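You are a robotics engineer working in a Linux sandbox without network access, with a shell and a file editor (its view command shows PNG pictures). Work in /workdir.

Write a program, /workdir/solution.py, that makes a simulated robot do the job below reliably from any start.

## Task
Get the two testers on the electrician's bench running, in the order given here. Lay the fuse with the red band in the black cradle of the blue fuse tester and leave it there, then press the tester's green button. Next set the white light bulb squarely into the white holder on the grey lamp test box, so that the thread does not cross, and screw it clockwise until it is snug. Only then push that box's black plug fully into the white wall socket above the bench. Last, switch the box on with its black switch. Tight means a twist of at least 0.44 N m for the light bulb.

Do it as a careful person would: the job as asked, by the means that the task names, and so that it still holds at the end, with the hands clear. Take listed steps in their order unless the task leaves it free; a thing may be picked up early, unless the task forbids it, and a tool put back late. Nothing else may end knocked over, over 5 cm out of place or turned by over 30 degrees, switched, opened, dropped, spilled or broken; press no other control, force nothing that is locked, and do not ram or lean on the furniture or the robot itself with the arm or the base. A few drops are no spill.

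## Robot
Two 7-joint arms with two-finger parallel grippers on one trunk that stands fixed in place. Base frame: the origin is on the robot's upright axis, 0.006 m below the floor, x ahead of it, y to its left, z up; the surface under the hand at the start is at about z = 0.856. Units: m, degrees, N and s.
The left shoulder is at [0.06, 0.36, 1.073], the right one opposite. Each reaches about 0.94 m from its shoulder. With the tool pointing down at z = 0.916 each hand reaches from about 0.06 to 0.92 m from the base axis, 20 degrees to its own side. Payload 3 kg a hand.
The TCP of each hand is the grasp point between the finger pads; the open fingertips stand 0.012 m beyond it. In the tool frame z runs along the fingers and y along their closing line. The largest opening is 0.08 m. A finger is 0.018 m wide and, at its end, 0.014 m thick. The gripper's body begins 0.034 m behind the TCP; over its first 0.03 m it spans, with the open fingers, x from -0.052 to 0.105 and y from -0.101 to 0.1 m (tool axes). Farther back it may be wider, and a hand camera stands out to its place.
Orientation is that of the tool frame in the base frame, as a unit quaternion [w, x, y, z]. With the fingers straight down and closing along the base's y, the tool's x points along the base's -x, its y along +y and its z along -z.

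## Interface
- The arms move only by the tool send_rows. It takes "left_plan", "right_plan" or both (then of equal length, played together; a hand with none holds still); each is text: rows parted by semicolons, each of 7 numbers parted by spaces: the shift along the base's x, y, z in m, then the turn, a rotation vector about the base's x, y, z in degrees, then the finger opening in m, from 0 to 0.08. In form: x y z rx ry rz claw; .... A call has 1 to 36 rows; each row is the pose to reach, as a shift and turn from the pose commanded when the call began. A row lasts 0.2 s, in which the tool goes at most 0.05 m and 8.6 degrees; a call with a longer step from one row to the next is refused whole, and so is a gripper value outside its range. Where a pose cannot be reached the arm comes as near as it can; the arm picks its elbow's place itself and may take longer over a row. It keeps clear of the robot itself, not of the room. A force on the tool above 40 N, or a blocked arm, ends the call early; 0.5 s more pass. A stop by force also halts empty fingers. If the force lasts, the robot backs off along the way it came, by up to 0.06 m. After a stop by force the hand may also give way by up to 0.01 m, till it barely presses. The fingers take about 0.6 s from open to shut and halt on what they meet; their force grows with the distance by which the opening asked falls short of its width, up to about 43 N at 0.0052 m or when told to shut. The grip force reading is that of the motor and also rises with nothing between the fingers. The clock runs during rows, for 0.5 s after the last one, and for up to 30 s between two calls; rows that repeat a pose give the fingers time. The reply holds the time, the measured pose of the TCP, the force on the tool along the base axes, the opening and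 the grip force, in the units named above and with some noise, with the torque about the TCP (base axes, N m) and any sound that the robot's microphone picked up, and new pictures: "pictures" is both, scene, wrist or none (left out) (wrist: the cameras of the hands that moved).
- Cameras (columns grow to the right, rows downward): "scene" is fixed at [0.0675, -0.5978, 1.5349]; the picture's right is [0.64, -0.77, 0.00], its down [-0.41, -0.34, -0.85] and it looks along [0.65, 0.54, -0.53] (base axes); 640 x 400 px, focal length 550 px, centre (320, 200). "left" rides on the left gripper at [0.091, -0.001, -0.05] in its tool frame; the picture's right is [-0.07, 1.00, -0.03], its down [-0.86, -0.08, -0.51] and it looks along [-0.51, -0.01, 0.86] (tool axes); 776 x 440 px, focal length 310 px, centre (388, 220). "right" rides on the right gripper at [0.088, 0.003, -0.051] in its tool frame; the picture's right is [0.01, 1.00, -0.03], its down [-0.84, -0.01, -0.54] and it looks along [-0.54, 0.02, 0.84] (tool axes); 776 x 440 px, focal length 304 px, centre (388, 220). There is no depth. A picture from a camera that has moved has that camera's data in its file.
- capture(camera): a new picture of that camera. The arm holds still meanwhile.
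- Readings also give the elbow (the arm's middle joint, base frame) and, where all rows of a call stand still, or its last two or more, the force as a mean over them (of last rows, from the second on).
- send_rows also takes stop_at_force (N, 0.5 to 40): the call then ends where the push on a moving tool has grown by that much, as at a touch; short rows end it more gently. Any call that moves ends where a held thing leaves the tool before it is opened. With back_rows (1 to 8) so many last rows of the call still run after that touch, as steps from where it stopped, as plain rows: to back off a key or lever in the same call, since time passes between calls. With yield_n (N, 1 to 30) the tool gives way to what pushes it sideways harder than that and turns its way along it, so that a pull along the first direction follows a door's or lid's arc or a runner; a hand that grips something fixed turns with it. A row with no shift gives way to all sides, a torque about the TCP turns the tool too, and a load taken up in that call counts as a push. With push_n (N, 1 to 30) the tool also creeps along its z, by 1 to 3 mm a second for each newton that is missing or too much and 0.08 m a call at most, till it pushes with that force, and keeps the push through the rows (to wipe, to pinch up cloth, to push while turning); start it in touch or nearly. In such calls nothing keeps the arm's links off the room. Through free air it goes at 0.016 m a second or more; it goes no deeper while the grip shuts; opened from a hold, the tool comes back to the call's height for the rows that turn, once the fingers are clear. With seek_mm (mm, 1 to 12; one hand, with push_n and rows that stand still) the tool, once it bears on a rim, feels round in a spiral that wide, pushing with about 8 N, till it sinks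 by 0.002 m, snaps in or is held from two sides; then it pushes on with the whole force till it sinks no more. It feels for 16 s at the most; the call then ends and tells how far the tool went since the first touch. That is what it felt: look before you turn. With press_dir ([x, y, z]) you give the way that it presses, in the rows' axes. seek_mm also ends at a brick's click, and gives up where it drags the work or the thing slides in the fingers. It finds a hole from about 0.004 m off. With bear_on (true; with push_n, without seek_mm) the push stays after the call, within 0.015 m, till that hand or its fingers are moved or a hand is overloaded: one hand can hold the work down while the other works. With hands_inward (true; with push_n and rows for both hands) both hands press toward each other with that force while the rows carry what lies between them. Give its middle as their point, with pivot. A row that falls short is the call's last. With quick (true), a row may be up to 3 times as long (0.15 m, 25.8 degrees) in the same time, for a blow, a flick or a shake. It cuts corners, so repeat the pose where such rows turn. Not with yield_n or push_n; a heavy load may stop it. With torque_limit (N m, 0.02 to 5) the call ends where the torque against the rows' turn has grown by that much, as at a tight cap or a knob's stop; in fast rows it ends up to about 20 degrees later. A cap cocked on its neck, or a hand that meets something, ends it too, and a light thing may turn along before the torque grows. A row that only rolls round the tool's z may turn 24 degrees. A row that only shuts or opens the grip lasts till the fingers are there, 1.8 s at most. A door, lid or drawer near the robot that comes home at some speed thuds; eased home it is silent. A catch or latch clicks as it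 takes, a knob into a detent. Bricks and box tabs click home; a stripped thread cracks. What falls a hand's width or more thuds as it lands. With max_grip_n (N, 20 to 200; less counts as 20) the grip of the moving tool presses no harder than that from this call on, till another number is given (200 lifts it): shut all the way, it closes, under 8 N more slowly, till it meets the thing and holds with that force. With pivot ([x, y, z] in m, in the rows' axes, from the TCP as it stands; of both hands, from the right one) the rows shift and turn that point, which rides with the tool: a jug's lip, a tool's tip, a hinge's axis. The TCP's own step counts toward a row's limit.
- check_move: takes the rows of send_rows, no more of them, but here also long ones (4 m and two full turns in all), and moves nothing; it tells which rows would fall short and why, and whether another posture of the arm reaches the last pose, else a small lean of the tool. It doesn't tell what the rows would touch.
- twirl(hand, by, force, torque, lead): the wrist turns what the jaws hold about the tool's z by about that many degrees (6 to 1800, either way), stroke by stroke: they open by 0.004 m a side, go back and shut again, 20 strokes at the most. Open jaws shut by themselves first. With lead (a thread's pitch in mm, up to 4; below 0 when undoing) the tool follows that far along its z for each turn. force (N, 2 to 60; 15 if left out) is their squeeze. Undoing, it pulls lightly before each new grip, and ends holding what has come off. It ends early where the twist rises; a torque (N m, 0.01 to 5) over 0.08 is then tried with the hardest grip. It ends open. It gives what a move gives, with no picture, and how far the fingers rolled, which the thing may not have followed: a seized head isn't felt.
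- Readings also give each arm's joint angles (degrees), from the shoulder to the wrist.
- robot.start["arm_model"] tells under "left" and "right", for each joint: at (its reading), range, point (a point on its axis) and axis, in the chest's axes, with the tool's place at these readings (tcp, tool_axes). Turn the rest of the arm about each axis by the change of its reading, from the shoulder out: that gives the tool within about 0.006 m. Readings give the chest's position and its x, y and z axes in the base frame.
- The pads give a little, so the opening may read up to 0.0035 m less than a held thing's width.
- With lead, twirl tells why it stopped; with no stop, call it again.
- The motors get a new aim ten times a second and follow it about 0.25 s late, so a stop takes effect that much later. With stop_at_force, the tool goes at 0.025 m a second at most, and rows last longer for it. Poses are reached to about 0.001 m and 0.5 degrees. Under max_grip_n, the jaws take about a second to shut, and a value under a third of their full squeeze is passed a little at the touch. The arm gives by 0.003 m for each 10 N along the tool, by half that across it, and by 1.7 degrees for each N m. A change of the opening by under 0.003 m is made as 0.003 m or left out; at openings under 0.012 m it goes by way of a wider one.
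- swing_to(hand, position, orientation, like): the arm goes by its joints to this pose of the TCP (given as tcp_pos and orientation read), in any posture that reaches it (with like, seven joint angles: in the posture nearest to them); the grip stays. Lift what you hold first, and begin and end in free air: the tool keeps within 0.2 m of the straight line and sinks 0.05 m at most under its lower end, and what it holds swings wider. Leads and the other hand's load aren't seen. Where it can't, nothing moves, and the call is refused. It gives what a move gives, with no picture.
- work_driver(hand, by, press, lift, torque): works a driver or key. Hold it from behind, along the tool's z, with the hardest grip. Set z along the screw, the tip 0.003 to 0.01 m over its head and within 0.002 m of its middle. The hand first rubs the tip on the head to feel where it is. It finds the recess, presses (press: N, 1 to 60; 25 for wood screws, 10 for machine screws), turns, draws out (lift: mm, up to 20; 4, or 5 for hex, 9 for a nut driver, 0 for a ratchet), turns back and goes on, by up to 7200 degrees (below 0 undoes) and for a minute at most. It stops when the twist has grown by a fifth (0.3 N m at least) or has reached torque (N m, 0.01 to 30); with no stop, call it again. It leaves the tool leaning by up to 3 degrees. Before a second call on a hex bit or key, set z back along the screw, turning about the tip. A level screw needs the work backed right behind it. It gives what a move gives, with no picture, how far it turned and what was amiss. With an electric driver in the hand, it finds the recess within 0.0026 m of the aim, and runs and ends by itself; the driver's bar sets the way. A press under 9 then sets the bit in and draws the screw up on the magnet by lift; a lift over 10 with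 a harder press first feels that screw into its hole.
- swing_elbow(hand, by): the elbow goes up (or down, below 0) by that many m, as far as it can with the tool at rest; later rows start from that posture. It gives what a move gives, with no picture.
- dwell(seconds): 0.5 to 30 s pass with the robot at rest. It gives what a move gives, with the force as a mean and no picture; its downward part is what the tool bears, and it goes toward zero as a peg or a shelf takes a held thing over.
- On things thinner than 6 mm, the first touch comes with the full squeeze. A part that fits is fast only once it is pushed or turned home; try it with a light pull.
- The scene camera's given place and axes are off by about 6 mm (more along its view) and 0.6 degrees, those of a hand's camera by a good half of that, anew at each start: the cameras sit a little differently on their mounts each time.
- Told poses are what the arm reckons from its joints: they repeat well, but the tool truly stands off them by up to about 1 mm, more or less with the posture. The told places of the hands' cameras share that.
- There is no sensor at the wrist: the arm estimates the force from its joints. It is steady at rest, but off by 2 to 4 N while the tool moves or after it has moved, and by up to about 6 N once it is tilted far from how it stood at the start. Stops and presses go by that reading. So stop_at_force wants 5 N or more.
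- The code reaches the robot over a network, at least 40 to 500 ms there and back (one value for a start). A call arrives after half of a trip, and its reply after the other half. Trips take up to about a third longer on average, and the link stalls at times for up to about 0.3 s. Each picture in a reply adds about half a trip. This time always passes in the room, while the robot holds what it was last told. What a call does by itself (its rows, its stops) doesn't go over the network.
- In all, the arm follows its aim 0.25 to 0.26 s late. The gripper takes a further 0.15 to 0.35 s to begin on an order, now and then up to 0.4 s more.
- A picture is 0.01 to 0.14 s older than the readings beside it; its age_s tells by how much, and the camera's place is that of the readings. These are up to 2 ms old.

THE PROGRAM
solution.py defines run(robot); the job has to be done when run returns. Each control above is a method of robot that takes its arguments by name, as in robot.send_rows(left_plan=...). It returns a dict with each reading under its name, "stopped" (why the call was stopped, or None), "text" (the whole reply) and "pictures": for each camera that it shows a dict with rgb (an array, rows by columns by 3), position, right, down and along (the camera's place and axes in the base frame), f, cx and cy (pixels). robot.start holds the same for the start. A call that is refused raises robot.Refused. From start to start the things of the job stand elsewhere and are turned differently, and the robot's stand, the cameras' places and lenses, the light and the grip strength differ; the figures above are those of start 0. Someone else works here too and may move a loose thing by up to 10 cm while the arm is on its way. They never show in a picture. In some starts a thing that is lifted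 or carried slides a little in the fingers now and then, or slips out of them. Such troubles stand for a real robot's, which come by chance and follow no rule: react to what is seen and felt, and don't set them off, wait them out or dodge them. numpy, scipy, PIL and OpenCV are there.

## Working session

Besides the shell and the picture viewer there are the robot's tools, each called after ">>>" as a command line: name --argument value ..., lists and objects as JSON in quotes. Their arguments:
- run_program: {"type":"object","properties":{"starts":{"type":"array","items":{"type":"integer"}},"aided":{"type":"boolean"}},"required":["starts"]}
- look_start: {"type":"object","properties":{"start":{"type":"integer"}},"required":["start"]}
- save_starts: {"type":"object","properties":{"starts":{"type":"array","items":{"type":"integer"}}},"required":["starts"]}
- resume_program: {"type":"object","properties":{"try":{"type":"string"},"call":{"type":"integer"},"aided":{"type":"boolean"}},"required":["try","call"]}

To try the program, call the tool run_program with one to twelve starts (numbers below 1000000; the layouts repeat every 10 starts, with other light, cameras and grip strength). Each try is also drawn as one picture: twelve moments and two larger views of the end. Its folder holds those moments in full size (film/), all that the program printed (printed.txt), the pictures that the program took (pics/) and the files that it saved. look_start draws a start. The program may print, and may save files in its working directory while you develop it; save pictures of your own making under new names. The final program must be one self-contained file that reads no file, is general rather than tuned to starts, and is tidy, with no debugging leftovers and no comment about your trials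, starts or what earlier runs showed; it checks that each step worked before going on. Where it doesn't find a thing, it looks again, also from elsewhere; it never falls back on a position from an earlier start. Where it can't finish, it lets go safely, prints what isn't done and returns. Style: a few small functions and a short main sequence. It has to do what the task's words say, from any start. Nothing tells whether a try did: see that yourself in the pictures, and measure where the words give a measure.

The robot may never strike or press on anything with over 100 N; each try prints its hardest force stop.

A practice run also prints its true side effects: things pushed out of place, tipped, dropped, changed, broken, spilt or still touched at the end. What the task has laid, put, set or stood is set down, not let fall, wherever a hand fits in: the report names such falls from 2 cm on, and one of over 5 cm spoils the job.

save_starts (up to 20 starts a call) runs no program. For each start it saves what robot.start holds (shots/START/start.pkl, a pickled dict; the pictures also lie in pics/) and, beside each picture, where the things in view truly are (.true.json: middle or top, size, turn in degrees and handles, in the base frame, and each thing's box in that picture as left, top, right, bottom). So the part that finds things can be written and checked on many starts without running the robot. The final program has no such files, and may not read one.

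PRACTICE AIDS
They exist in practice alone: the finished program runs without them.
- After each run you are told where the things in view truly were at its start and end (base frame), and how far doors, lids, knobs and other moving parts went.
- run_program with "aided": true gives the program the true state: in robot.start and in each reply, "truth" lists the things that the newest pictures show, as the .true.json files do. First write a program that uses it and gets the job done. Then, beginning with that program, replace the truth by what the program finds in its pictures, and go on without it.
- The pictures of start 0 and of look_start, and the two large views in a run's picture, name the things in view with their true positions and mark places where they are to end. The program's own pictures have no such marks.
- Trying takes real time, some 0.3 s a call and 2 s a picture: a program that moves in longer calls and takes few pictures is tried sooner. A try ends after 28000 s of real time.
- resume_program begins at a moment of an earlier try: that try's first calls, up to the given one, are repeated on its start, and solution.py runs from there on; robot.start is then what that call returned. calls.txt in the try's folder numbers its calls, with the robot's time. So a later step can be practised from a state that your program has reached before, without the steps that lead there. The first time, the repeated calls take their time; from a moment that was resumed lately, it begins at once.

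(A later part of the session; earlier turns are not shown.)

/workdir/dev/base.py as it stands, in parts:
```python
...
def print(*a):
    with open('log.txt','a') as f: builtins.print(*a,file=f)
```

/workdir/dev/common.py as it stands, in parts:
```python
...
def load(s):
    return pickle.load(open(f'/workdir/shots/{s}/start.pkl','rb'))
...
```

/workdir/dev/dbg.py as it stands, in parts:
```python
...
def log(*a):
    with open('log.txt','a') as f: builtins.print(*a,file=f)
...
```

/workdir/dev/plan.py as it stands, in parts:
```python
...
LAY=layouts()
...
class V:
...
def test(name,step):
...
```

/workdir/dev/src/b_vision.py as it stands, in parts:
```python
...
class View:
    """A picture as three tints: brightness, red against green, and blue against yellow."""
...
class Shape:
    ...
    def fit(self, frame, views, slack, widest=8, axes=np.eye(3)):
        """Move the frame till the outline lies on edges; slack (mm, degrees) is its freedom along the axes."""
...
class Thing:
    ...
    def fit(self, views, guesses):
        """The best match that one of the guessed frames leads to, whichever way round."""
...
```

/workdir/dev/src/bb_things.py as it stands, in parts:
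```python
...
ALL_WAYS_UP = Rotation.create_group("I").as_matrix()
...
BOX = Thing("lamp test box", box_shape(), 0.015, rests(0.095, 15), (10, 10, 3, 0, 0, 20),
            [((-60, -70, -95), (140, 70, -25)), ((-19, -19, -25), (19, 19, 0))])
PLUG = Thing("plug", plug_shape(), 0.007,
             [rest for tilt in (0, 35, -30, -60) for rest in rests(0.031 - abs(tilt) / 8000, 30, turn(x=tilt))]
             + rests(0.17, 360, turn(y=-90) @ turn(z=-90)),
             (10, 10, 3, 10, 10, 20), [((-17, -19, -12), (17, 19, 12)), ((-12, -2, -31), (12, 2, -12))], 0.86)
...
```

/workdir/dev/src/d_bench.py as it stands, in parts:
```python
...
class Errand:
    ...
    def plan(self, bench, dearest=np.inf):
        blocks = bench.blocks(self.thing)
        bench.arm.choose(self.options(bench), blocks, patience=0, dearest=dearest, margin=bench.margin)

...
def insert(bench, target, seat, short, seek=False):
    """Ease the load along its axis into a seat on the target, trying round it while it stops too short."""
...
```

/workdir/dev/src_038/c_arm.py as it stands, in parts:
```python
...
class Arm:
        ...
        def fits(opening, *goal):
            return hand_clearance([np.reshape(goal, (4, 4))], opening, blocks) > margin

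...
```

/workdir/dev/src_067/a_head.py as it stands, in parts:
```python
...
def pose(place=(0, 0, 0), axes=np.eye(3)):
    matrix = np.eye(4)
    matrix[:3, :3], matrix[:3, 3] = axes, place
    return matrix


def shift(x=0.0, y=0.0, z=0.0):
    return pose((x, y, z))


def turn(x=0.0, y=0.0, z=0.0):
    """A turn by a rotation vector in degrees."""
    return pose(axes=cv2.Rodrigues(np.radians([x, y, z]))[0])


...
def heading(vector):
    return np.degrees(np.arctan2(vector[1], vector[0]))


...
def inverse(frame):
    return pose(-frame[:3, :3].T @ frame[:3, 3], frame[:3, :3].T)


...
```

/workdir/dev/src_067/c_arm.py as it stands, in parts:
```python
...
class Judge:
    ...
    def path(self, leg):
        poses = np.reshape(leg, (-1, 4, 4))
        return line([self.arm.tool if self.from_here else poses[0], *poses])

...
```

```bash
cd /workdir; dev/mk; cat > dev/t_tumbled.py <<'E'
"""offline plug errand from recorded tumbled plugs: python3 dev/t_tumbled.py N.."""
import sys; sys.path.insert(0,'/workdir/dev')
from replay import *
C=[('066_start127',57),('067_start128',21),('066_start116',41),('035_start3',49),('035_start6',30),('040_start7',15),('047_start17',44),('047_start27',31),('059_start27',29),('066_start116',53),('056_start17',10),('044_start7',37)]
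if not os.path.exists('/workdir/dev/tumbled.pkl'):
    out=[]
    for run,n in C:
        d='/workdir/runs/'+run; F=pickle.load(open(d+'/fits.pkl','rb')); L=pickle.load(open(d+'/log.pkl','rb')); kind,name,fr,V=F[n]; T=L[V[-1][0]]['truth']
        P=PLUG.fit([View(L[k],c) for k,c in V],[fr@pose(axes=a) for a in ALL_WAYS_UP]).frame
        t=L[-1]['truth']['lamp test box socket']; G=pose(t['centre'])@turn(z=t['yaw']+90)@shift(-.011,0,-.17); t=T['lamp test box']; B=pose(t['centre'])@turn(z=t['yaw'])@shift(-.04,0,.0475)
        out.append((G,dict(LAY[0],PLUG=inverse(G)@P,BOX=inverse(G)@B)))
    pickle.dump(out,open('/workdir/dev/tumbled.pkl','wb'))
K=pickle.load(open('/workdir/dev/tumbled.pkl','rb')); plan.case=lambda n:K[int(n)]; os.environ['V']='1'
if __name__=='__main__':
  for n in sys.argv[1:]:
    P=K[int(n)][1]['PLUG']; print(C[int(n)],'up in plug axes',P[2,:3].round(2),'top->%.0f'%heading(P[:,2]),end=' '); test(n,'plug')
E
python3 dev/t_tumbled.py; seq 0 11 | timeout 550 xargs -P2 -n1 python3 dev/t_tumbled.py | cut -c1-420
```

```text
Traceback (most recent call last):
  File "/workdir/dev/t_tumbled.py", line 9, in <module>
    P=PLUG.fit([View(L[k],c) for k,c in V],[fr@pose(axes=a) for a in ALL_WAYS_UP]).frame
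      ~~~~~~~~^^^^^^^^^^^^^^^^^^^^^^^^^^^^^^^^^^^^^^^^^^^^^^^^^^^^^^^^^^^^^^^^^^^^
  File "/workdir/dev/plan.py", line 80, in _fit
    def _fit(thing,views,guesses): return Match(100,.9,TRUE[thing])
                                                       ~~~~^^^^^^^
KeyError: Thing(name='plug', shape=<plan.Shape object at 0x7f22acf0ed50>, grain=0.007, rests=[(0.031, array([[1., 0., 0., 0.],
       [0., 1., 0., 0.],
       [0., 0., 1., 0.],
       [0., 0., 0., 1.]])), (0.031, array([[ 0.866, -0.5  ,  0.   ,  0.   ],
       [ 0.5  ,  0.866,  0.   ,  0.   ],
       [ 0.   ,  0.   ,  1.   ,  0.   ],
       [ 0.   ,  0.   ,  0.   ,  1.   ]])), (0.031, array([[ 0.5  , -0.866,  0.   ,  0.   ],
       [ 0.866,  0.5  ,  0.   ,  0.   ],
       [ 0.   ,  0.   ,  1.   ,  0.   ],
       [ 0.   ,  0.   ,  0.   ,  1.   ]])), (0.031, array([[ 0., -1.,  0.,  0.],
       [ 1.,  0.,  0.,  0.],
       [ 0.,  0.,  1.,  0.],
       [ 0.,  0.,  0.,  1.]])), (0.031, array([[-0.5  , -0.866,  0.   ,  0.   ],
       [ 0.866, -0.5  ,  0.   ,  0.   ],
       [ 0.   ,  0.   ,  1.   ,  0.   ],
       [ 0.   ,  0.   ,  0.   ,  1.   ]])), (0.031, array([[-0.866, -0.5  ,  0.   ,  0.   ],
       [ 0.5  , -0.866,  0.   ,  0.   ],
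       [ 0.   ,  0.   ,  1.   ,  0.   ],
       [ 0.   ,  0.   ,  0.   ,  1.   ]])), (0.031, array([[-1., -0.,  0.,  0.],
       [ 0., -1.,  0.,  0.],
       [ 0.,  0.,  1.,  0.],
       [ 0.,  0.,  0.,  1.]])), (0.031, array([[-0.866,  0.5  ,  0.   ,  0.   ],
       [-0.5  , -0.866,  0.   ,  0.   ],
       [ 0.   ,  0.   ,  1.   ,  0.   ],
       [ 0.   ,  0.   ,  0.   ,  1.   ]])), (0.031, array([[-0.5  ,  0.866,  0.   ,  0.   ],
       [-0.866, -0.5  ,  0.   ,  0.   ],
       [ 0.   ,  0.   ,  1.   ,  0.   ],
       [ 0.   ,  0.   ,  0.   ,  1.   ]])), (0.031, array([[-0.,  1.,  0.,  0.],
       [-1., -0.,  0.,  0.],
       [ 0.,  0.,  1.,  0.],
       [ 0.,  0.,  0.,  1.]])), (0.031, array([[ 0.5  ,  0.866,  0.   ,  0.   ],
       [-0.866,  0.5  ,  0.   ,  0.   ],
       [ 0.   ,  0.   ,  1.   ,  0.   ],
       [ 0.   ,  0.   ,  0.   ,  1.   ]])), (0.031, array([[ 0.866,  0.5  ,  0.   ,  0.   ],
       [-0.5  ,  0.866,  0.   ,  0.   ],
       [ 0.   ,  0.   ,  1.   ,  0.   ],
       [ 0.   ,  0.   ,  0.   ,  1.   ]])), (0.026625, array([[ 1.    ,  0.    ,  0.    ,  0.    ],
       [ 0.    ,  0.8192, -0.5736,  0.    ],
       [ 0.    ,  0.5736,  0.8192,  0.    ],
       [ 0.    ,  0.    ,  0.    ,  1.    ]])), (0.026625, array([[ 0.866 , -0.4096,  0.2868,  0.    ],
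       [ 0.5   ,  0.7094, -0.4967,  0.    ],
       [ 0.    ,  0.5736,  0.8192,  0.    ],
       [ 0.    ,  0.    ,  0.    ,  1.    ]])), (0.026625, array([[ 0.5   , -0.7094,  0.4967,  0.    ],
       [ 0.866 ,  0.4096, -0.2868,  0.    ],
       [ 0.    ,  0.5736,  0.8192,  0.    ],
       [ 0.    ,  0.    ,  0.    ,  1.    ]])), (0.026625, array([[ 0.    , -0.8192,  0.5736,  0.    ],
       [ 1.    ,  0.    , -0.    ,  0.    ],
       [ 0.    ,  0.5736,  0.8192,  0.    ],
       [ 0.    ,  0.    ,  0.    ,  1.    ]])), (0.026625, array([[-0.5   , -0.7094,  0.4967,  0.    ],
       [ 0.866 , -0.4096,  0.2868,  0.    ],
       [ 0.    ,  0.5736,  0.8192,  0.    ],
       [ 0.    ,  0.    ,  0.    ,  1.    ]])), (0.026625, array([[-0.866 , -0.4096,  0.2868,  0.    ],
       [ 0.5   , -0.7094,  0.4967,  0.    ],
       [ 0.    ,  0.5736,  0.8192,  0.    ],
       [ 0.    ,  0.    ,  0.    ,  1.    ]])), (0.026625, array([[-1.    , -0.    ,  0.    ,  0.    ],
       [ 0.    , -0.8192,  0.5736,  0.    ],
       [ 0.    ,  0.5736,  0.8192,  0.    ],
       [ 0.    ,  0.    ,  0.    ,  1.    ]])), (0.026625, array([[-0.866 ,  0.4096, -0.2868,  0.    ],
       [-0.5   , -0.7094,  0.4967,  0.    ],
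       [ 0.    ,  0.5736,  0.8192,  0.    ],
       [ 0.    ,  0.    ,  0.    ,  1.    ]])), (0.026625, array([[-0.5   ,  0.7094, -0.4967,  0.    ],
       [-0.866 , -0.4096,  0.2868,  0.    ],
       [ 0.    ,  0.5736,  0.8192,  0.    ],
       [ 0.    ,  0.    ,  0.    ,  1.    ]])), (0.026625, array([[-0.    ,  0.8192, -0.5736,  0.    ],
       [-1.    , -0.    ,  0.    ,  0.    ],
       [ 0.    ,  0.5736,  0.8192,  0.    ],
       [ 0.    ,  0.    ,  0.    ,  1.    ]])), (0.026625, array([[ 0.5   ,  0.7094, -0.4967,  0.    ],
       [-0.866 ,  0.4096, -0.2868,  0.    ],
       [ 0.    ,  0.5736,  0.8192,  0.    ],
       [ 0.    ,  0.    ,  0.    ,  1.    ]])), (0.026625, array([[ 0.866 ,  0.4096, -0.2868,  0.    ],
       [-0.5   ,  0.7094, -0.4967,  0.    ],
       [ 0.    ,  0.5736,  0.8192,  0.    ],
       [ 0.    ,  0.    ,  0.    ,  1.    ]])), (0.02725, array([[ 1.   ,  0.   ,  0.   ,  0.   ],
       [ 0.   ,  0.866,  0.5  ,  0.   ],
       [ 0.   , -0.5  ,  0.866,  0.   ],
       [ 0.   ,  0.   ,  0.   ,  1.   ]])), (0.02725, array([[ 0.866, -0.433, -0.25 ,  0.   ],
       [ 0.5  ,  0.75 ,  0.433,  0.   ],
       [ 0.   , -0.5  ,  0.866,  0.   ],
       [ 0.   ,  0.   ,  0.   ,  1.   ]])), (0.02725, array([[ 0.5  , -0.75 , -0.433,  0.   ],
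       [ 0.866,  0.433,  0.25 ,  0.   ],
       [ 0.   , -0.5  ,  0.866,  0.   ],
       [ 0.   ,  0.   ,  0.   ,  1.   ]])), (0.02725, array([[ 0.   , -0.866, -0.5  ,  0.   ],
       [ 1.   ,  0.   ,  0.   ,  0.   ],
       [ 0.   , -0.5  ,  0.866,  0.   ],
       [ 0.   ,  0.   ,  0.   ,  1.   ]])), (0.02725, array([[-0.5  , -0.75 , -0.433,  0.   ],
       [ 0.866, -0.433, -0.25 ,  0.   ],
       [ 0.   , -0.5  ,  0.866,  0.   ],
       [ 0.   ,  0.   ,  0.   ,  1.   ]])), (0.02725, array([[-0.866, -0.433, -0.25 ,  0.   ],
       [ 0.5  , -0.75 , -0.433,  0.   ],
       [ 0.   , -0.5  ,  0.866,  0.   ],
       [ 0.   ,  0.   ,  0.   ,  1.   ]])), (0.02725, array([[-1.   , -0.   , -0.   ,  0.   ],
       [ 0.   , -0.866, -0.5  ,  0.   ],
       [ 0.   , -0.5  ,  0.866,  0.   ],
       [ 0.   ,  0.   ,  0.   ,  1.   ]])), (0.02725, array([[-0.866,  0.433,  0.25 ,  0.   ],
       [-0.5  , -0.75 , -0.433,  0.   ],
       [ 0.   , -0.5  ,  0.866,  0.   ],
       [ 0.   ,  0.   ,  0.   ,  1.   ]])), (0.02725, array([[-0.5  ,  0.75 ,  0.433,  0.   ],
       [-0.866, -0.433, -0.25 ,  0.   ],
       [ 0.   , -0.5  ,  0.866,  0.   ],
       [ 0.   ,  0.   ,  0.   ,  1.   ]])), (0.02725, array([[-0.   ,  0.866,  0.5  ,  0.   ],
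       [-1.   , -0.   , -0.   ,  0.   ],
       [ 0.   , -0.5  ,  0.866,  0.   ],
       [ 0.   ,  0.   ,  0.   ,  1.   ]])), (0.02725, array([[ 0.5  ,  0.75 ,  0.433,  0.   ],
       [-0.866,  0.433,  0.25 ,  0.   ],
       [ 0.   , -0.5  ,  0.866,  0.   ],
       [ 0.   ,  0.   ,  0.   ,  1.   ]])), (0.02725, array([[ 0.866,  0.433,  0.25 ,  0.   ],
       [-0.5  ,  0.75 ,  0.433,  0.   ],
       [ 0.   , -0.5  ,  0.866,  0.   ],
       [ 0.   ,  0.   ,  0.   ,  1.   ]])), (0.0235, array([[ 1.   ,  0.   ,  0.   ,  0.   ],
       [ 0.   ,  0.5  ,  0.866,  0.   ],
       [ 0.   , -0.866,  0.5  ,  0.   ],
       [ 0.   ,  0.   ,  0.   ,  1.   ]])), (0.0235, array([[ 0.866, -0.25 , -0.433,  0.   ],
       [ 0.5  ,  0.433,  0.75 ,  0.   ],
       [ 0.   , -0.866,  0.5  ,  0.   ],
       [ 0.   ,  0.   ,  0.   ,  1.   ]])), (0.0235, array([[ 0.5  , -0.433, -0.75 ,  0.   ],
       [ 0.866,  0.25 ,  0.433,  0.   ],
       [ 0.   , -0.866,  0.5  ,  0.   ],
       [ 0.   ,  0.   ,  0.   ,  1.   ]])), (0.0235, array([[ 0.   , -0.5  , -0.866,  0.   ],
       [ 1.   ,  0.   ,  0.   ,  0.   ],
       [ 0.   , -0.866,  0.5  ,  0.   ],
       [ 0.   ,  0.   ,  0.   ,  1.   ]])), (0.0235, array([[-0.5  , -0.433, -0.75 ,  0.   ],
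       [ 0.866, -0.25 , -0.433,  0.   ],
       [ 0.   , -0.866,  0.5  ,  0.   ],
       [ 0.   ,  0.   ,  0.   ,  1.   ]])), (0.0235, array([[-0.866, -0.25 , -0.433,  0.   ],
       [ 0.5  , -0.433, -0.75 ,  0.   ],
       [ 0.   , -0.866,  0.5  ,  0.   ],
       [ 0.   ,  0.   ,  0.   ,  1.   ]])), (0.0235, array([[-1.   , -0.   , -0.   ,  0.   ],
       [ 0.   , -0.5  , -0.866,  0.   ],
       [ 0.   , -0.866,  0.5  ,  0.   ],
       [ 0.   ,  0.   ,  0.   ,  1.   ]])), (0.0235, array([[-0.866,  0.25 ,  0.433,  0.   ],
       [-0.5  , -0.433, -0.75 ,  0.   ],
       [ 0.   , -0.866,  0.5  ,  0.   ],
       [ 0.   ,  0.   ,  0.   ,  1.   ]])), (0.0235, array([[-0.5  ,  0.433,  0.75 ,  0.   ],
       [-0.866, -0.25 , -0.433,  0.   ],
       [ 0.   , -0.866,  0.5  ,  0.   ],
       [ 0.   ,  0.   ,  0.   ,  1.   ]])), (0.0235, array([[-0.   ,  0.5  ,  0.866,  0.   ],
       [-1.   , -0.   , -0.   ,  0.   ],
       [ 0.   , -0.866,  0.5  ,  0.   ],
       [ 0.   ,  0.   ,  0.   ,  1.   ]])), (0.0235, array([[ 0.5  ,  0.433,  0.75 ,  0.   ],
       [-0.866,  0.25 ,  0.433,  0.   ],
       [ 0.   , -0.866,  0.5  ,  0.   ],
       [ 0.   ,  0.   ,  0.   ,  1.   ]])), (0.0235, array([[ 0.866,  0.25 ,  0.433,  0.   ],
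       [-0.5  ,  0.433,  0.75 ,  0.   ],
       [ 0.   , -0.866,  0.5  ,  0.   ],
       [ 0.   ,  0.   ,  0.   ,  1.   ]])), (0.17, array([[ 0.,  0., -1.,  0.],
       [-1.,  0.,  0.,  0.],
       [ 0.,  1.,  0.,  0.],
       [ 0.,  0.,  0.,  1.]]))], slack=(10, 10, 3, 10, 10, 20), bulk=[((-17, -19, -12), (17, 19, 12)), ((-12, -2, -31), (12, 2, -12))], lookalike=0.86)
Traceback (most recent call last):
  File "/workdir/dev/t_tumbled.py", line 9, in <module>
    P=PLUG.fit([View(L[k],c) for k,c in V],[fr@pose(axes=a) for a in ALL_WAYS_UP]).frame
      ~~~~~~~~^^^^^^^^^^^^^^^^^^^^^^^^^^^^^^^^^^^^^^^^^^^^^^^^^^^^^^^^^^^^^^^^^^^^
  File "/workdir/dev/plan.py", line 80, in _fit
    def _fit(thing,views,guesses): return Match(100,.9,TRUE[thing])
                                                       ~~~~^^^^^^^
KeyError: Thing(name='plug', shape=<plan.Shape object at 0x7f14db60ed50>, grain=0.007, rests=[(0.031, array([[1., 0., 0., 0.],
       [0., 1., 0., 0.],
       [0., 0., 1., 0.],
       [0., 0., 0., 1.]])), (0.031, array([[ 0.866, -0.5  ,  0.   ,  0.   ],
       [ 0.5  ,  0.866,  0.   ,  0.   ],
       [ 0.   ,  0.   ,  1.   ,  0.   ],
       [ 0.   ,  0.   ,  0.   ,  1.   ]])), (0.031, array([[ 0.5  , -0.866,  0.   ,  0.   ],
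       [ 0.866,  0.5  ,  0.   ,  0.   ],
       [ 0.   ,  0.   ,  1.   ,  0.   ],
       [ 0.   ,  0.   ,  0.   ,  1.   ]])), (0.031, array([[ 0., -1.,  0.,  0.],
       [ 1.,  0.,  0.,  0.],
       [ 0.,  0.,  1.,  0.],
       [ 0.,  0.,  0.,  1.]])), (0.031, array([[-0.5  , -0.866,  0.   ,  0.   ],
       [ 0.866, -0.5  ,  0.   ,  0.   ],
       [ 0.   ,  0.   ,  1.   ,  0.   ],
       [ 0.   ,  0.   ,  0.   ,  1.   ]])), (0.031, array([[-0.866, -0.5  ,  0.   ,  0.   ],
       [ 0.5  , -0.866,  0.   ,  0.   ],
       [ 0.   ,  0.   ,  1.   ,  0.   ],
       [ 0.   ,  0.   ,  0.   ,  1.   ]])), (0.031, array([[-1., -0.,  0.,  0.],
       [ 0., -1.,  0.,  0.],
       [ 0.,  0.,  1.,  0.],
       [ 0.,  0.,  0.,  1.]])), (0.031, array([[-0.866,  0.5  ,  0.   ,  0.   ],
       [-0.5  , -0.866,  0.   ,  0.   ],
       [ 0.   ,  0.   ,  1.   ,  0.   ],
       [ 0.   ,  0.   ,  0.   ,  1.   ]])), (0.031, array([[-0.5  ,  0.866,  0.   ,  0.   ],
       [-0.866, -0.5  ,  0.   ,  0.   ],
       [ 0.   ,  0.   ,  1.   ,  0.   ],
       [ 0.   ,  0.   ,  0.   ,  1.   ]])), (0.031, array([[-0.,  1.,  0.,  0.],
       [-1., -0.,  0.,  0.],
       [ 0.,  0.,  1.,  0.],
       [ 0.,  0.,  0.,  1.]])), (0.031, array([[ 0.5  ,  0.866,  0.   ,  0.   ],
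       [-0.866,  0.5  ,  0.   ,  0.   ],
       [ 0.   ,  0.   ,  1.   ,  0.   ],
       [ 0.   ,  0.   ,  0.   ,  1.   ]])), (0.031, array([[ 0.866,  0.5  ,  0.   ,  0.   ],
       [-0.5  ,  0.866,  0.   ,  0.   ],
       [ 0.   ,  0.   ,  1.   ,  0.   ],
       [ 0.   ,  0.   ,  0.   ,  1.   ]])), (0.026625, array([[ 1.    ,  0.    ,  0.    ,  0.    ],
       [ 0.    ,  0.8192, -0.5736,  0.    ],
       [ 0.    ,  0.5736,  0.8192,  0.    ],
       [ 0.    ,  0.    ,  0.    ,  1.    ]])), (0.026625, array([[ 0.866 , -0.4096,  0.2868,  0.    ],
       [ 0.5   ,  0.7094, -0.4967,  0.    ],
       [ 0.    ,  0.5736,  0.8192,  0.    ],
       [ 0.    ,  0.    ,  0.    ,  1.    ]])), (0.026625, array([[ 0.5   , -0.7094,  0.4967,  0.    ],
       [ 0.866 ,  0.4096, -0.2868,  0.    ],
       [ 0.    ,  0.5736,  0.8192,  0.    ],
       [ 0.    ,  0.    ,  0.    ,  1.    ]])), (0.026625, array([[ 0.    , -0.8192,  0.5736,  0.    ],
       [ 1.    ,  0.    , -0.    ,  0.    ],
       [ 0.    ,  0.5736,  0.8192,  0.    ],
       [ 0.    ,  0.    ,  0.    ,  1.    ]])), (0.026625, array([[-0.5   , -0.7094,  0.4967,  0.    ],
       [ 0.866 , -0.4096,  0.2868,  0.    ],
       [ 0.    ,  0.5736,  0.8192,  0.    ],
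       [ 0.    ,  0.    ,  0.    ,  1.    ]])), (0.026625, array([[-0.866 , -0.4096,  0.2868,  0.    ],
       [ 0.5   , -0.7094,  0.4967,  0.    ],
       [ 0.    ,  0.5736,  0.8192,  0.    ],
       [ 0.    ,  0.    ,  0.    ,  1.    ]])), (0.026625, array([[-1.    , -0.    ,  0.    ,  0.    ],
       [ 0.    , -0.8192,  0.5736,  0.    ],
       [ 0.    ,  0.5736,  0.8192,  0.    ],
       [ 0.    ,  0.    ,  0.    ,  1.    ]])), (0.026625, array([[-0.866 ,  0.4096, -0.2868,  0.    ],
       [-0.5   , -0.7094,  0.4967,  0.    ],
       [ 0.    ,  0.5736,  0.8192,  0.    ],
       [ 0.    ,  0.    ,  0.    ,  1.    ]])), (0.026625, array([[-0.5   ,  0.7094, -0.4967,  0.    ],
       [-0.866 , -0.4096,  0.2868,  0.    ],
       [ 0.    ,  0.5736,  0.8192,  0.    ],
       [ 0.    ,  0.    ,  0.    ,  1.    ]])), (0.026625, array([[-0.    ,  0.8192, -0.5736,  0.    ],
       [-1.    , -0.    ,  0.    ,  0.    ],
       [ 0.    ,  0.5736,  0.8192,  0.    ],
       [ 0.    ,  0.    ,  0.    ,  1.    ]])), (0.026625, array([[ 0.5   ,  0.7094, -0.4967,  0.    ],
       [-0.866 ,  0.4096, -0.2868,  0.    ],
       [ 0.    ,  0.5736,  0.8192,  0.    ],
       [ 0.    ,  0.    ,  0.    ,  1.    ]])), (0.026625, array([[ 0.866 ,  0.4096, -0.2868,  0.    ],
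       [-0.5   ,  0.7094, -0.4967,  0.    ],
       [ 0.    ,  0.5736,  0.8192,  0.    ],
       [ 0.    ,  0.    ,  0.    ,  1.    ]])), (0.02725, array([[ 1.   ,  0.   ,  0.   ,  0.   ],
       [ 0.   ,  0.866,  0.5  ,  0.   ],
       [ 0.   , -0.5  ,  0.866,  0.   ],
       [ 0.   ,  0.   ,  0.   ,  1.   ]])), (0.02725, array([[ 0.866, -0.433, -0.25 ,  0.   ],
       [ 0.5  ,  0.75 ,  0.433,  0.   ],
       [ 0.   , -0.5  ,  0.866,  0.   ],
       [ 0.   ,  0.   ,  0.   ,  1.   ]])), (0.02725, array([[ 0.5  , -0.75 , -0.433,  0.   ],
       [ 0.866,  0.433,  0.25 ,  0.   ],
       [ 0.   , -0.5  ,  0.866,  0.   ],
       [ 0.   ,  0.   ,  0.   ,  1.   ]])), (0.02725, array([[ 0.   , -0.866, -0.5  ,  0.   ],
       [ 1.   ,  0.   ,  0.   ,  0.   ],
       [ 0.   , -0.5  ,  0.866,  0.   ],
       [ 0.   ,  0.   ,  0.   ,  1.   ]])), (0.02725, array([[-0.5  , -0.75 , -0.433,  0.   ],
       [ 0.866, -0.433, -0.25 ,  0.   ],
       [ 0.   , -0.5  ,  0.866,  0.   ],
       [ 0.   ,  0.   ,  0.   ,  1.   ]])), (0.02725, array([[-0.866, -0.433, -0.25 ,  0.   ],
       [ 0.5  , -0.75 , -0.433,  0.   ],
       [ 0.   , -0.5  ,  0.866,  0.   ],
< truncated lines 253-1766 >
...      [ 0.    ,  0.5736,  0.8192,  0.    ],
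       [ 0.    ,  0.    ,  0.    ,  1.    ]])), (0.026625, array([[-1.    , -0.    ,  0.    ,  0.    ],
       [ 0.    , -0.8192,  0.5736,  0.    ],
       [ 0.    ,  0.5736,  0.8192,  0.    ],
       [ 0.    ,  0.    ,  0.    ,  1.    ]])), (0.026625, array([[-0.866 ,  0.4096, -0.2868,  0.    ],
       [-0.5   , -0.7094,  0.4967,  0.    ],
       [ 0.    ,  0.5736,  0.8192,  0.    ],
       [ 0.    ,  0.    ,  0.    ,  1.    ]])), (0.026625, array([[-0.5   ,  0.7094, -0.4967,  0.    ],
       [-0.866 , -0.4096,  0.2868,  0.    ],
       [ 0.    ,  0.5736,  0.8192,  0.    ],
       [ 0.    ,  0.    ,  0.    ,  1.    ]])), (0.026625, array([[-0.    ,  0.8192, -0.5736,  0.    ],
       [-1.    , -0.    ,  0.    ,  0.    ],
       [ 0.    ,  0.5736,  0.8192,  0.    ],
       [ 0.    ,  0.    ,  0.    ,  1.    ]])), (0.026625, array([[ 0.5   ,  0.7094, -0.4967,  0.    ],
       [-0.866 ,  0.4096, -0.2868,  0.    ],
       [ 0.    ,  0.5736,  0.8192,  0.    ],
       [ 0.    ,  0.    ,  0.    ,  1.    ]])), (0.026625, array([[ 0.866 ,  0.4096, -0.2868,  0.    ],
       [-0.5   ,  0.7094, -0.4967,  0.    ],
       [ 0.    ,  0.5736,  0.8192,  0.    ],
       [ 0.    ,  0.    ,  0.    ,  1.    ]])), (0.02725, array([[ 1.   ,  0.   ,  0.   ,  0.   ],
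       [ 0.   ,  0.866,  0.5  ,  0.   ],
       [ 0.   , -0.5  ,  0.866,  0.   ],
       [ 0.   ,  0.   ,  0.   ,  1.   ]])), (0.02725, array([[ 0.866, -0.433, -0.25 ,  0.   ],
       [ 0.5  ,  0.75 ,  0.433,  0.   ],
       [ 0.   , -0.5  ,  0.866,  0.   ],
       [ 0.   ,  0.   ,  0.   ,  1.   ]])), (0.02725, array([[ 0.5  , -0.75 , -0.433,  0.   ],
       [ 0.866,  0.433,  0.25 ,  0.   ],
       [ 0.   , -0.5  ,  0.866,  0.   ],
       [ 0.   ,  0.   ,  0.   ,  1.   ]])), (0.02725, array([[ 0.   , -0.866, -0.5  ,  0.   ],
       [ 1.   ,  0.   ,  0.   ,  0.   ],
       [ 0.   , -0.5  ,  0.866,  0.   ],
       [ 0.   ,  0.   ,  0.   ,  1.   ]])), (0.02725, array([[-0.5  , -0.75 , -0.433,  0.   ],
       [ 0.866, -0.433, -0.25 ,  0.   ],
       [ 0.   , -0.5  ,  0.866,  0.   ],
       [ 0.   ,  0.   ,  0.   ,  1.   ]])), (0.02725, array([[-0.866, -0.433, -0.25 ,  0.   ],
       [ 0.5  , -0.75 , -0.433,  0.   ],
       [ 0.   , -0.5  ,  0.866,  0.   ],
       [ 0.   ,  0.   ,  0.   ,  1.   ]])), (0.02725, array([[-1.   , -0.   , -0.   ,  0.   ],
       [ 0.   , -0.866, -0.5  ,  0.   ],
       [ 0.   , -0.5  ,  0.866,  0.   ],
       [ 0.   ,  0.   ,  0.   ,  1.   ]])), (0.02725, array([[-0.866,  0.433,  0.25 ,  0.   ],
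       [-0.5  , -0.75 , -0.433,  0.   ],
       [ 0.   , -0.5  ,  0.866,  0.   ],
       [ 0.   ,  0.   ,  0.   ,  1.   ]])), (0.02725, array([[-0.5  ,  0.75 ,  0.433,  0.   ],
       [-0.866, -0.433, -0.25 ,  0.   ],
       [ 0.   , -0.5  ,  0.866,  0.   ],
       [ 0.   ,  0.   ,  0.   ,  1.   ]])), (0.02725, array([[-0.   ,  0.866,  0.5  ,  0.   ],
       [-1.   , -0.   , -0.   ,  0.   ],
       [ 0.   , -0.5  ,  0.866,  0.   ],
       [ 0.   ,  0.   ,  0.   ,  1.   ]])), (0.02725, array([[ 0.5  ,  0.75 ,  0.433,  0.   ],
       [-0.866,  0.433,  0.25 ,  0.   ],
       [ 0.   , -0.5  ,  0.866,  0.   ],
       [ 0.   ,  0.   ,  0.   ,  1.   ]])), (0.02725, array([[ 0.866,  0.433,  0.25 ,  0.   ],
       [-0.5  ,  0.75 ,  0.433,  0.   ],
       [ 0.   , -0.5  ,  0.866,  0.   ],
       [ 0.   ,  0.   ,  0.   ,  1.   ]])), (0.0235, array([[ 1.   ,  0.   ,  0.   ,  0.   ],
       [ 0.   ,  0.5  ,  0.866,  0.   ],
       [ 0.   , -0.866,  0.5  ,  0.   ],
       [ 0.   ,  0.   ,  0.   ,  1.   ]])), (0.0235, array([[ 0.866, -0.25 , -0.433,  0.   ],
       [ 0.5  ,  0.433,  0.75 ,  0.   ],
       [ 0.   , -0.866,  0.5  ,  0.   ],
       [ 0.   ,  0.   ,  0.   ,  1.   ]])), (0.0235, array([[ 0.5  , -0.433, -0.75 ,  0.   ],
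       [ 0.866,  0.25 ,  0.433,  0.   ],
       [ 0.   , -0.866,  0.5  ,  0.   ],
       [ 0.   ,  0.   ,  0.   ,  1.   ]])), (0.0235, array([[ 0.   , -0.5  , -0.866,  0.   ],
       [ 1.   ,  0.   ,  0.   ,  0.   ],
       [ 0.   , -0.866,  0.5  ,  0.   ],
       [ 0.   ,  0.   ,  0.   ,  1.   ]])), (0.0235, array([[-0.5  , -0.433, -0.75 ,  0.   ],
       [ 0.866, -0.25 , -0.433,  0.   ],
       [ 0.   , -0.866,  0.5  ,  0.   ],
       [ 0.   ,  0.   ,  0.   ,  1.   ]])), (0.0235, array([[-0.866, -0.25 , -0.433,  0.   ],
       [ 0.5  , -0.433, -0.75 ,  0.   ],
       [ 0.   , -0.866,  0.5  ,  0.   ],
       [ 0.   ,  0.   ,  0.   ,  1.   ]])), (0.0235, array([[-1.   , -0.   , -0.   ,  0.   ],
       [ 0.   , -0.5  , -0.866,  0.   ],
       [ 0.   , -0.866,  0.5  ,  0.   ],
       [ 0.   ,  0.   ,  0.   ,  1.   ]])), (0.0235, array([[-0.866,  0.25 ,  0.433,  0.   ],
       [-0.5  , -0.433, -0.75 ,  0.   ],
       [ 0.   , -0.866,  0.5  ,  0.   ],
       [ 0.   ,  0.   ,  0.   ,  1.   ]])), (0.0235, array([[-0.5  ,  0.433,  0.75 ,  0.   ],
       [-0.866, -0.25 , -0.433,  0.   ],
       [ 0.   , -0.866,  0.5  ,  0.   ],
       [ 0.   ,  0.   ,  0.   ,  1.   ]])), (0.0235, array([[-0.   ,  0.5  ,  0.866,  0.   ],
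       [-1.   , -0.   , -0.   ,  0.   ],
       [ 0.   , -0.866,  0.5  ,  0.   ],
       [ 0.   ,  0.   ,  0.   ,  1.   ]])), (0.0235, array([[ 0.5  ,  0.433,  0.75 ,  0.   ],
       [-0.866,  0.25 ,  0.433,  0.   ],
       [ 0.   , -0.866,  0.5  ,  0.   ],
       [ 0.   ,  0.   ,  0.   ,  1.   ]])), (0.0235, array([[ 0.866,  0.25 ,  0.433,  0.   ],
       [-0.5  ,  0.433,  0.75 ,  0.   ],
       [ 0.   , -0.866,  0.5  ,  0.   ],
       [ 0.   ,  0.   ,  0.   ,  1.   ]])), (0.17, array([[ 0.,  0., -1.,  0.],
       [-1.,  0.,  0.,  0.],
       [ 0.,  1.,  0.,  0.],
       [ 0.,  0.,  0.,  1.]]))], slack=(10, 10, 3, 10, 10, 20), bulk=[((-17, -19, -12), (17, 19, 12)), ((-12, -2, -31), (12, 2, -12))], lookalike=0.86)
Traceback (most recent call last):
  File "/workdir/dev/t_tumbled.py", line 9, in <module>
    P=PLUG.fit([View(L[k],c) for k,c in V],[fr@pose(axes=a) for a in ALL_WAYS_UP]).frame
      ~~~~~~~~^^^^^^^^^^^^^^^^^^^^^^^^^^^^^^^^^^^^^^^^^^^^^^^^^^^^^^^^^^^^^^^^^^^^
  File "/workdir/dev/plan.py", line 80, in _fit
    def _fit(thing,views,guesses): return Match(100,.9,TRUE[thing])
                                                       ~~~~^^^^^^^
KeyError: Thing(name='plug', shape=<plan.Shape object at 0x7f528d40ed50>, grain=0.007, rests=[(0.031, array([[1., 0., 0., 0.],
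       [0., 1., 0., 0.],
       [0., 0., 1., 0.],
       [0., 0., 0., 1.]])), (0.031, array([[ 0.866, -0.5  ,  0.   ,  0.   ],
       [ 0.5  ,  0.866,  0.   ,  0.   ],
       [ 0.   ,  0.   ,  1.   ,  0.   ],
       [ 0.   ,  0.   ,  0.   ,  1.   ]])), (0.031, array([[ 0.5  , -0.866,  0.   ,  0.   ],
       [ 0.866,  0.5  ,  0.   ,  0.   ],
       [ 0.   ,  0.   ,  1.   ,  0.   ],
       [ 0.   ,  0.   ,  0.   ,  1.   ]])), (0.031, array([[ 0., -1.,  0.,  0.],
       [ 1.,  0.,  0.,  0.],
       [ 0.,  0.,  1.,  0.],
       [ 0.,  0.,  0.,  1.]])), (0.031, array([[-0.5  , -0.866,  0.   ,  0.   ],
       [ 0.866, -0.5  ,  0.   ,  0.   ],
       [ 0.   ,  0.   ,  1.   ,  0.   ],
       [ 0.   ,  0.   ,  0.   ,  1.   ]])), (0.031, array([[-0.866, -0.5  ,  0.   ,  0.   ],
       [ 0.5  , -0.866,  0.   ,  0.   ],
       [ 0.   ,  0.   ,  1.   ,  0.   ],
       [ 0.   ,  0.   ,  0.   ,  1.   ]])), (0.031, array([[-1., -0.,  0.,  0.],
       [ 0., -1.,  0.,  0.],
       [ 0.,  0.,  1.,  0.],
       [ 0.,  0.,  0.,  1.]])), (0.031, array([[-0.866,  0.5  ,  0.   ,  0.   ],
       [-0.5  , -0.866,  0.   ,  0.   ],
       [ 0.   ,  0.   ,  1.   ,  0.   ],
       [ 0.   ,  0.   ,  0.   ,  1.   ]])), (0.031, array([[-0.5  ,  0.866,  0.   ,  0.   ],
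       [-0.866, -0.5  ,  0.   ,  0.   ],
       [ 0.   ,  0.   ,  1.   ,  0.   ],
       [ 0.   ,  0.   ,  0.   ,  1.   ]])), (0.031, array([[-0.,  1.,  0.,  0.],
       [-1., -0.,  0.,  0.],
       [ 0.,  0.,  1.,  0.],
       [ 0.,  0.,  0.,  1.]])), (0.031, array([[ 0.5  ,  0.866,  0.   ,  0.   ],
       [-0.866,  0.5  ,  0.   ,  0.   ],
       [ 0.   ,  0.   ,  1.   ,  0.   ],
       [ 0.   ,  0.   ,  0.   ,  1.   ]])), (0.031, array([[ 0.866,  0.5  ,  0.   ,  0.   ],
       [-0.5  ,  0.866,  0.   ,  0.   ],
       [ 0.   ,  0.   ,  1.   ,  0.   ],
       [ 0.   ,  0.   ,  0.   ,  1.   ]])), (0.026625, array([[ 1.    ,  0.    ,  0.    ,  0.    ],
       [ 0.    ,  0.8192, -0.5736,  0.    ],
       [ 0.    ,  0.5736,  0.8192,  0.    ],
       [ 0.    ,  0.    ,  0.    ,  1.    ]])), (0.026625, array([[ 0.866 , -0.4096,  0.2868,  0.    ],
       [ 0.5   ,  0.7094, -0.4967,  0.    ],
       [ 0.    ,  0.5736,  0.8192,  0.    ],
       [ 0.    ,  0.    ,  0.    ,  1.    ]])), (0.026625, array([[ 0.5   , -0.7094,  0.4967,  0.    ],
       [ 0.866 ,  0.4096, -0.2868,  0.    ],
       [ 0.    ,  0.5736,  0.8192,  0.    ],
       [ 0.    ,  0.    ,  0.    ,  1.    ]])), (0.026625, array([[ 0.    , -0.8192,  0.5736,  0.    ],
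       [ 1.    ,  0.    , -0.    ,  0.    ],
       [ 0.    ,  0.5736,  0.8192,  0.    ],
       [ 0.    ,  0.    ,  0.    ,  1.    ]])), (0.026625, array([[-0.5   , -0.7094,  0.4967,  0.    ],
       [ 0.866 , -0.4096,  0.2868,  0.    ],
       [ 0.    ,  0.5736,  0.8192,  0.    ],
       [ 0.    ,  0.    ,  0.    ,  1.    ]])), (0.026625, array([[-0.866 , -0.4096,  0.2868,  0.    ],
       [ 0.5   , -0.7094,  0.4967,  0.    ],
       [ 0.    ,  0.5736,  0.8192,  0.    ],
       [ 0.    ,  0.    ,  0.    ,  1.    ]])), (0.026625, array([[-1.    , -0.    ,  0.    ,  0.    ],
       [ 0.    , -0.8192,  0.5736,  0.    ],
       [ 0.    ,  0.5736,  0.8192,  0.    ],
       [ 0.    ,  0.    ,  0.    ,  1.    ]])), (0.026625, array([[-0.866 ,  0.4096, -0.2868,  0.    ],
       [-0.5   , -0.7094,  0.4967,  0.    ],
       [ 0.    ,  0.5736,  0.8192,  0.    ],
       [ 0.    ,  0.    ,  0.    ,  1.    ]])), (0.026625, array([[-0.5   ,  0.7094, -0.4967,  0.    ],
       [-0.866 , -0.4096,  0.2868,  0.    ],
       [ 0.    ,  0.5736,  0.8192,  0.    ],
       [ 0.    ,  0.    ,  0.    ,  1.    ]])), (0.026625, array([[-0.    ,  0.8192, -0.5736,  0.    ],
       [-1.    , -0.    ,  0.    ,  0.    ],
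       [ 0.    ,  0.5736,  0.8192,  0.    ],
       [ 0.    ,  0.    ,  0.    ,  1.    ]])), (0.026625, array([[ 0.5   ,  0.7094, -0.4967,  0.    ],
       [-0.866 ,  0.4096, -0.2868,  0.    ],
       [ 0.    ,  0.5736,  0.8192,  0.    ],
       [ 0.    ,  0.    ,  0.    ,  1.    ]])), (0.026625, array([[ 0.866 ,  0.4096, -0.2868,  0.    ],
       [-0.5   ,  0.7094, -0.4967,  0.    ],
       [ 0.    ,  0.5736,  0.8192,  0.    ],
       [ 0.    ,  0.    ,  0.    ,  1.    ]])), (0.02725, array([[ 1.   ,  0.   ,  0.   ,  0.   ],
       [ 0.   ,  0.866,  0.5  ,  0.   ],
       [ 0.   , -0.5  ,  0.866,  0.   ],
       [ 0.   ,  0.   ,  0.   ,  1.   ]])), (0.02725, array([[ 0.866, -0.433, -0.25 ,  0.   ],
       [ 0.5  ,  0.75 ,  0.433,  0.   ],
       [ 0.   , -0.5  ,  0.866,  0.   ],
       [ 0.   ,  0.   ,  0.   ,  1.   ]])), (0.02725, array([[ 0.5  , -0.75 , -0.433,  0.   ],
       [ 0.866,  0.433,  0.25 ,  0.   ],
       [ 0.   , -0.5  ,  0.866,  0.   ],
       [ 0.   ,  0.   ,  0.   ,  1.   ]])), (0.02725, array([[ 0.   , -0.866, -0.5  ,  0.   ],
       [ 1.   ,  0.   ,  0.   ,  0.   ],
       [ 0.   , -0.5  ,  0.866,  0.   ],
       [ 0.   ,  0.   ,  0.   ,  1.   ]])), (0.02725, array([[-0.5  , -0.75 , -0.433,  0.   ],
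       [ 0.866, -0.433, -0.25 ,  0.   ],
       [ 0.   , -0.5  ,  0.866,  0.   ],
       [ 0.   ,  0.   ,  0.   ,  1.   ]])), (0.02725, array([[-0.866, -0.433, -0.25 ,  0.   ],
       [ 0.5  , -0.75 , -0.433,  0.   ],
       [ 0.   , -0.5  ,  0.866,  0.   ],
       [ 0.   ,  0.   ,  0.   ,  1.   ]])), (0.02725, array([[-1.   , -0.   , -0.   ,  0.   ],
       [ 0.   , -0.866, -0.5  ,  0.   ],
       [ 0.   , -0.5  ,  0.866,  0.   ],
       [ 0.   ,  0.   ,  0.   ,  1.   ]])), (0.02725, array([[-0.866,  0.433,  0.25 ,  0.   ],
       [-0.5  , -0.75 , -0.433,  0.   ],
       [ 0.   , -0.5  ,  0.866,  0.   ],
       [ 0.   ,  0.   ,  0.   ,  1.   ]])), (0.02725, array([[-0.5  ,  0.75 ,  0.433,  0.   ],
       [-0.866, -0.433, -0.25 ,  0.   ],
       [ 0.   , -0.5  ,  0.866,  0.   ],
       [ 0.   ,  0.   ,  0.   ,  1.   ]])), (0.02725, array([[-0.   ,  0.866,  0.5  ,  0.   ],
       [-1.   , -0.   , -0.   ,  0.   ],
       [ 0.   , -0.5  ,  0.866,  0.   ],
       [ 0.   ,  0.   ,  0.   ,  1.   ]])), (0.02725, array([[ 0.5  ,  0.75 ,  0.433,  0.   ],
       [-0.866,  0.433,  0.25 ,  0.   ],
       [ 0.   , -0.5  ,  0.866,  0.   ],
       [ 0.   ,  0.   ,  0.   ,  1.   ]])), (0.02725, array([[ 0.866,  0.433,  0.25 ,  0.   ],
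       [-0.5  ,  0.75 ,  0.433,  0.   ],
       [ 0.   , -0.5  ,  0.866,  0.   ],
       [ 0.   ,  0.   ,  0.   ,  1.   ]])), (0.0235, array([[ 1.   ,  0.   ,  0.   ,  0.   ],
       [ 0.   ,  0.5  ,  0.866,  0.   ],
       [ 0.   , -0.866,  0.5  ,  0.   ],
       [ 0.   ,  0.   ,  0.   ,  1.   ]])), (0.0235, array([[ 0.866, -0.25 , -0.433,  0.   ],
       [ 0.5  ,  0.433,  0.75 ,  0.   ],
       [ 0.   , -0.866,  0.5  ,  0.   ],
       [ 0.   ,  0.   ,  0.   ,  1.   ]])), (0.0235, array([[ 0.5  , -0.433, -0.75 ,  0.   ],
       [ 0.866,  0.25 ,  0.433,  0.   ],
       [ 0.   , -0.866,  0.5  ,  0.   ],
       [ 0.   ,  0.   ,  0.   ,  1.   ]])), (0.0235, array([[ 0.   , -0.5  , -0.866,  0.   ],
       [ 1.   ,  0.   ,  0.   ,  0.   ],
       [ 0.   , -0.866,  0.5  ,  0.   ],
       [ 0.   ,  0.   ,  0.   ,  1.   ]])), (0.0235, array([[-0.5  , -0.433, -0.75 ,  0.   ],
       [ 0.866, -0.25 , -0.433,  0.   ],
       [ 0.   , -0.866,  0.5  ,  0.   ],
       [ 0.   ,  0.   ,  0.   ,  1.   ]])), (0.0235, array([[-0.866, -0.25 , -0.433,  0.   ],
       [ 0.5  , -0.433, -0.75 ,  0.   ],
       [ 0.   , -0.866,  0.5  ,  0.   ],
       [ 0.   ,  0.   ,  0.   ,  1.   ]])), (0.0235, array([[-1.   , -0.   , -0.   ,  0.   ],
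       [ 0.   , -0.5  , -0.866,  0.   ],
       [ 0.   , -0.866,  0.5  ,  0.   ],
       [ 0.   ,  0.   ,  0.   ,  1.   ]])), (0.0235, array([[-0.866,  0.25 ,  0.433,  0.   ],
       [-0.5  , -0.433, -0.75 ,  0.   ],
       [ 0.   , -0.866,  0.5  ,  0.   ],
       [ 0.   ,  0.   ,  0.   ,  1.   ]])), (0.0235, array([[-0.5  ,  0.433,  0.75 ,  0.   ],
       [-0.866, -0.25 , -0.433,  0.   ],
       [ 0.   , -0.866,  0.5  ,  0.   ],
       [ 0.   ,  0.   ,  0.   ,  1.   ]])), (0.0235, array([[-0.   ,  0.5  ,  0.866,  0.   ],
       [-1.   , -0.   , -0.   ,  0.   ],
       [ 0.   , -0.866,  0.5  ,  0.   ],
       [ 0.   ,  0.   ,  0.   ,  1.   ]])), (0.0235, array([[ 0.5  ,  0.433,  0.75 ,  0.   ],
       [-0.866,  0.25 ,  0.433,  0.   ],
       [ 0.   , -0.866,  0.5  ,  0.   ],
       [ 0.   ,  0.   ,  0.   ,  1.   ]])), (0.0235, array([[ 0.866,  0.25 ,  0.433,  0.   ],
       [-0.5  ,  0.433,  0.75 ,  0.   ],
       [ 0.   , -0.866,  0.5  ,  0.   ],
       [ 0.   ,  0.   ,  0.   ,  1.   ]])), (0.17, array([[ 0.,  0., -1.,  0.],
       [-1.,  0.,  0.,  0.],
       [ 0.,  1.,  0.,  0.],
       [ 0.,  0.,  0.,  1.]]))], slack=(10, 10, 3, 10, 10, 20), bulk=[((-17, -19, -12), (17, 19, 12)), ((-12, -2, -31), (12, 2, -12))], lookalike=0.86)
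```

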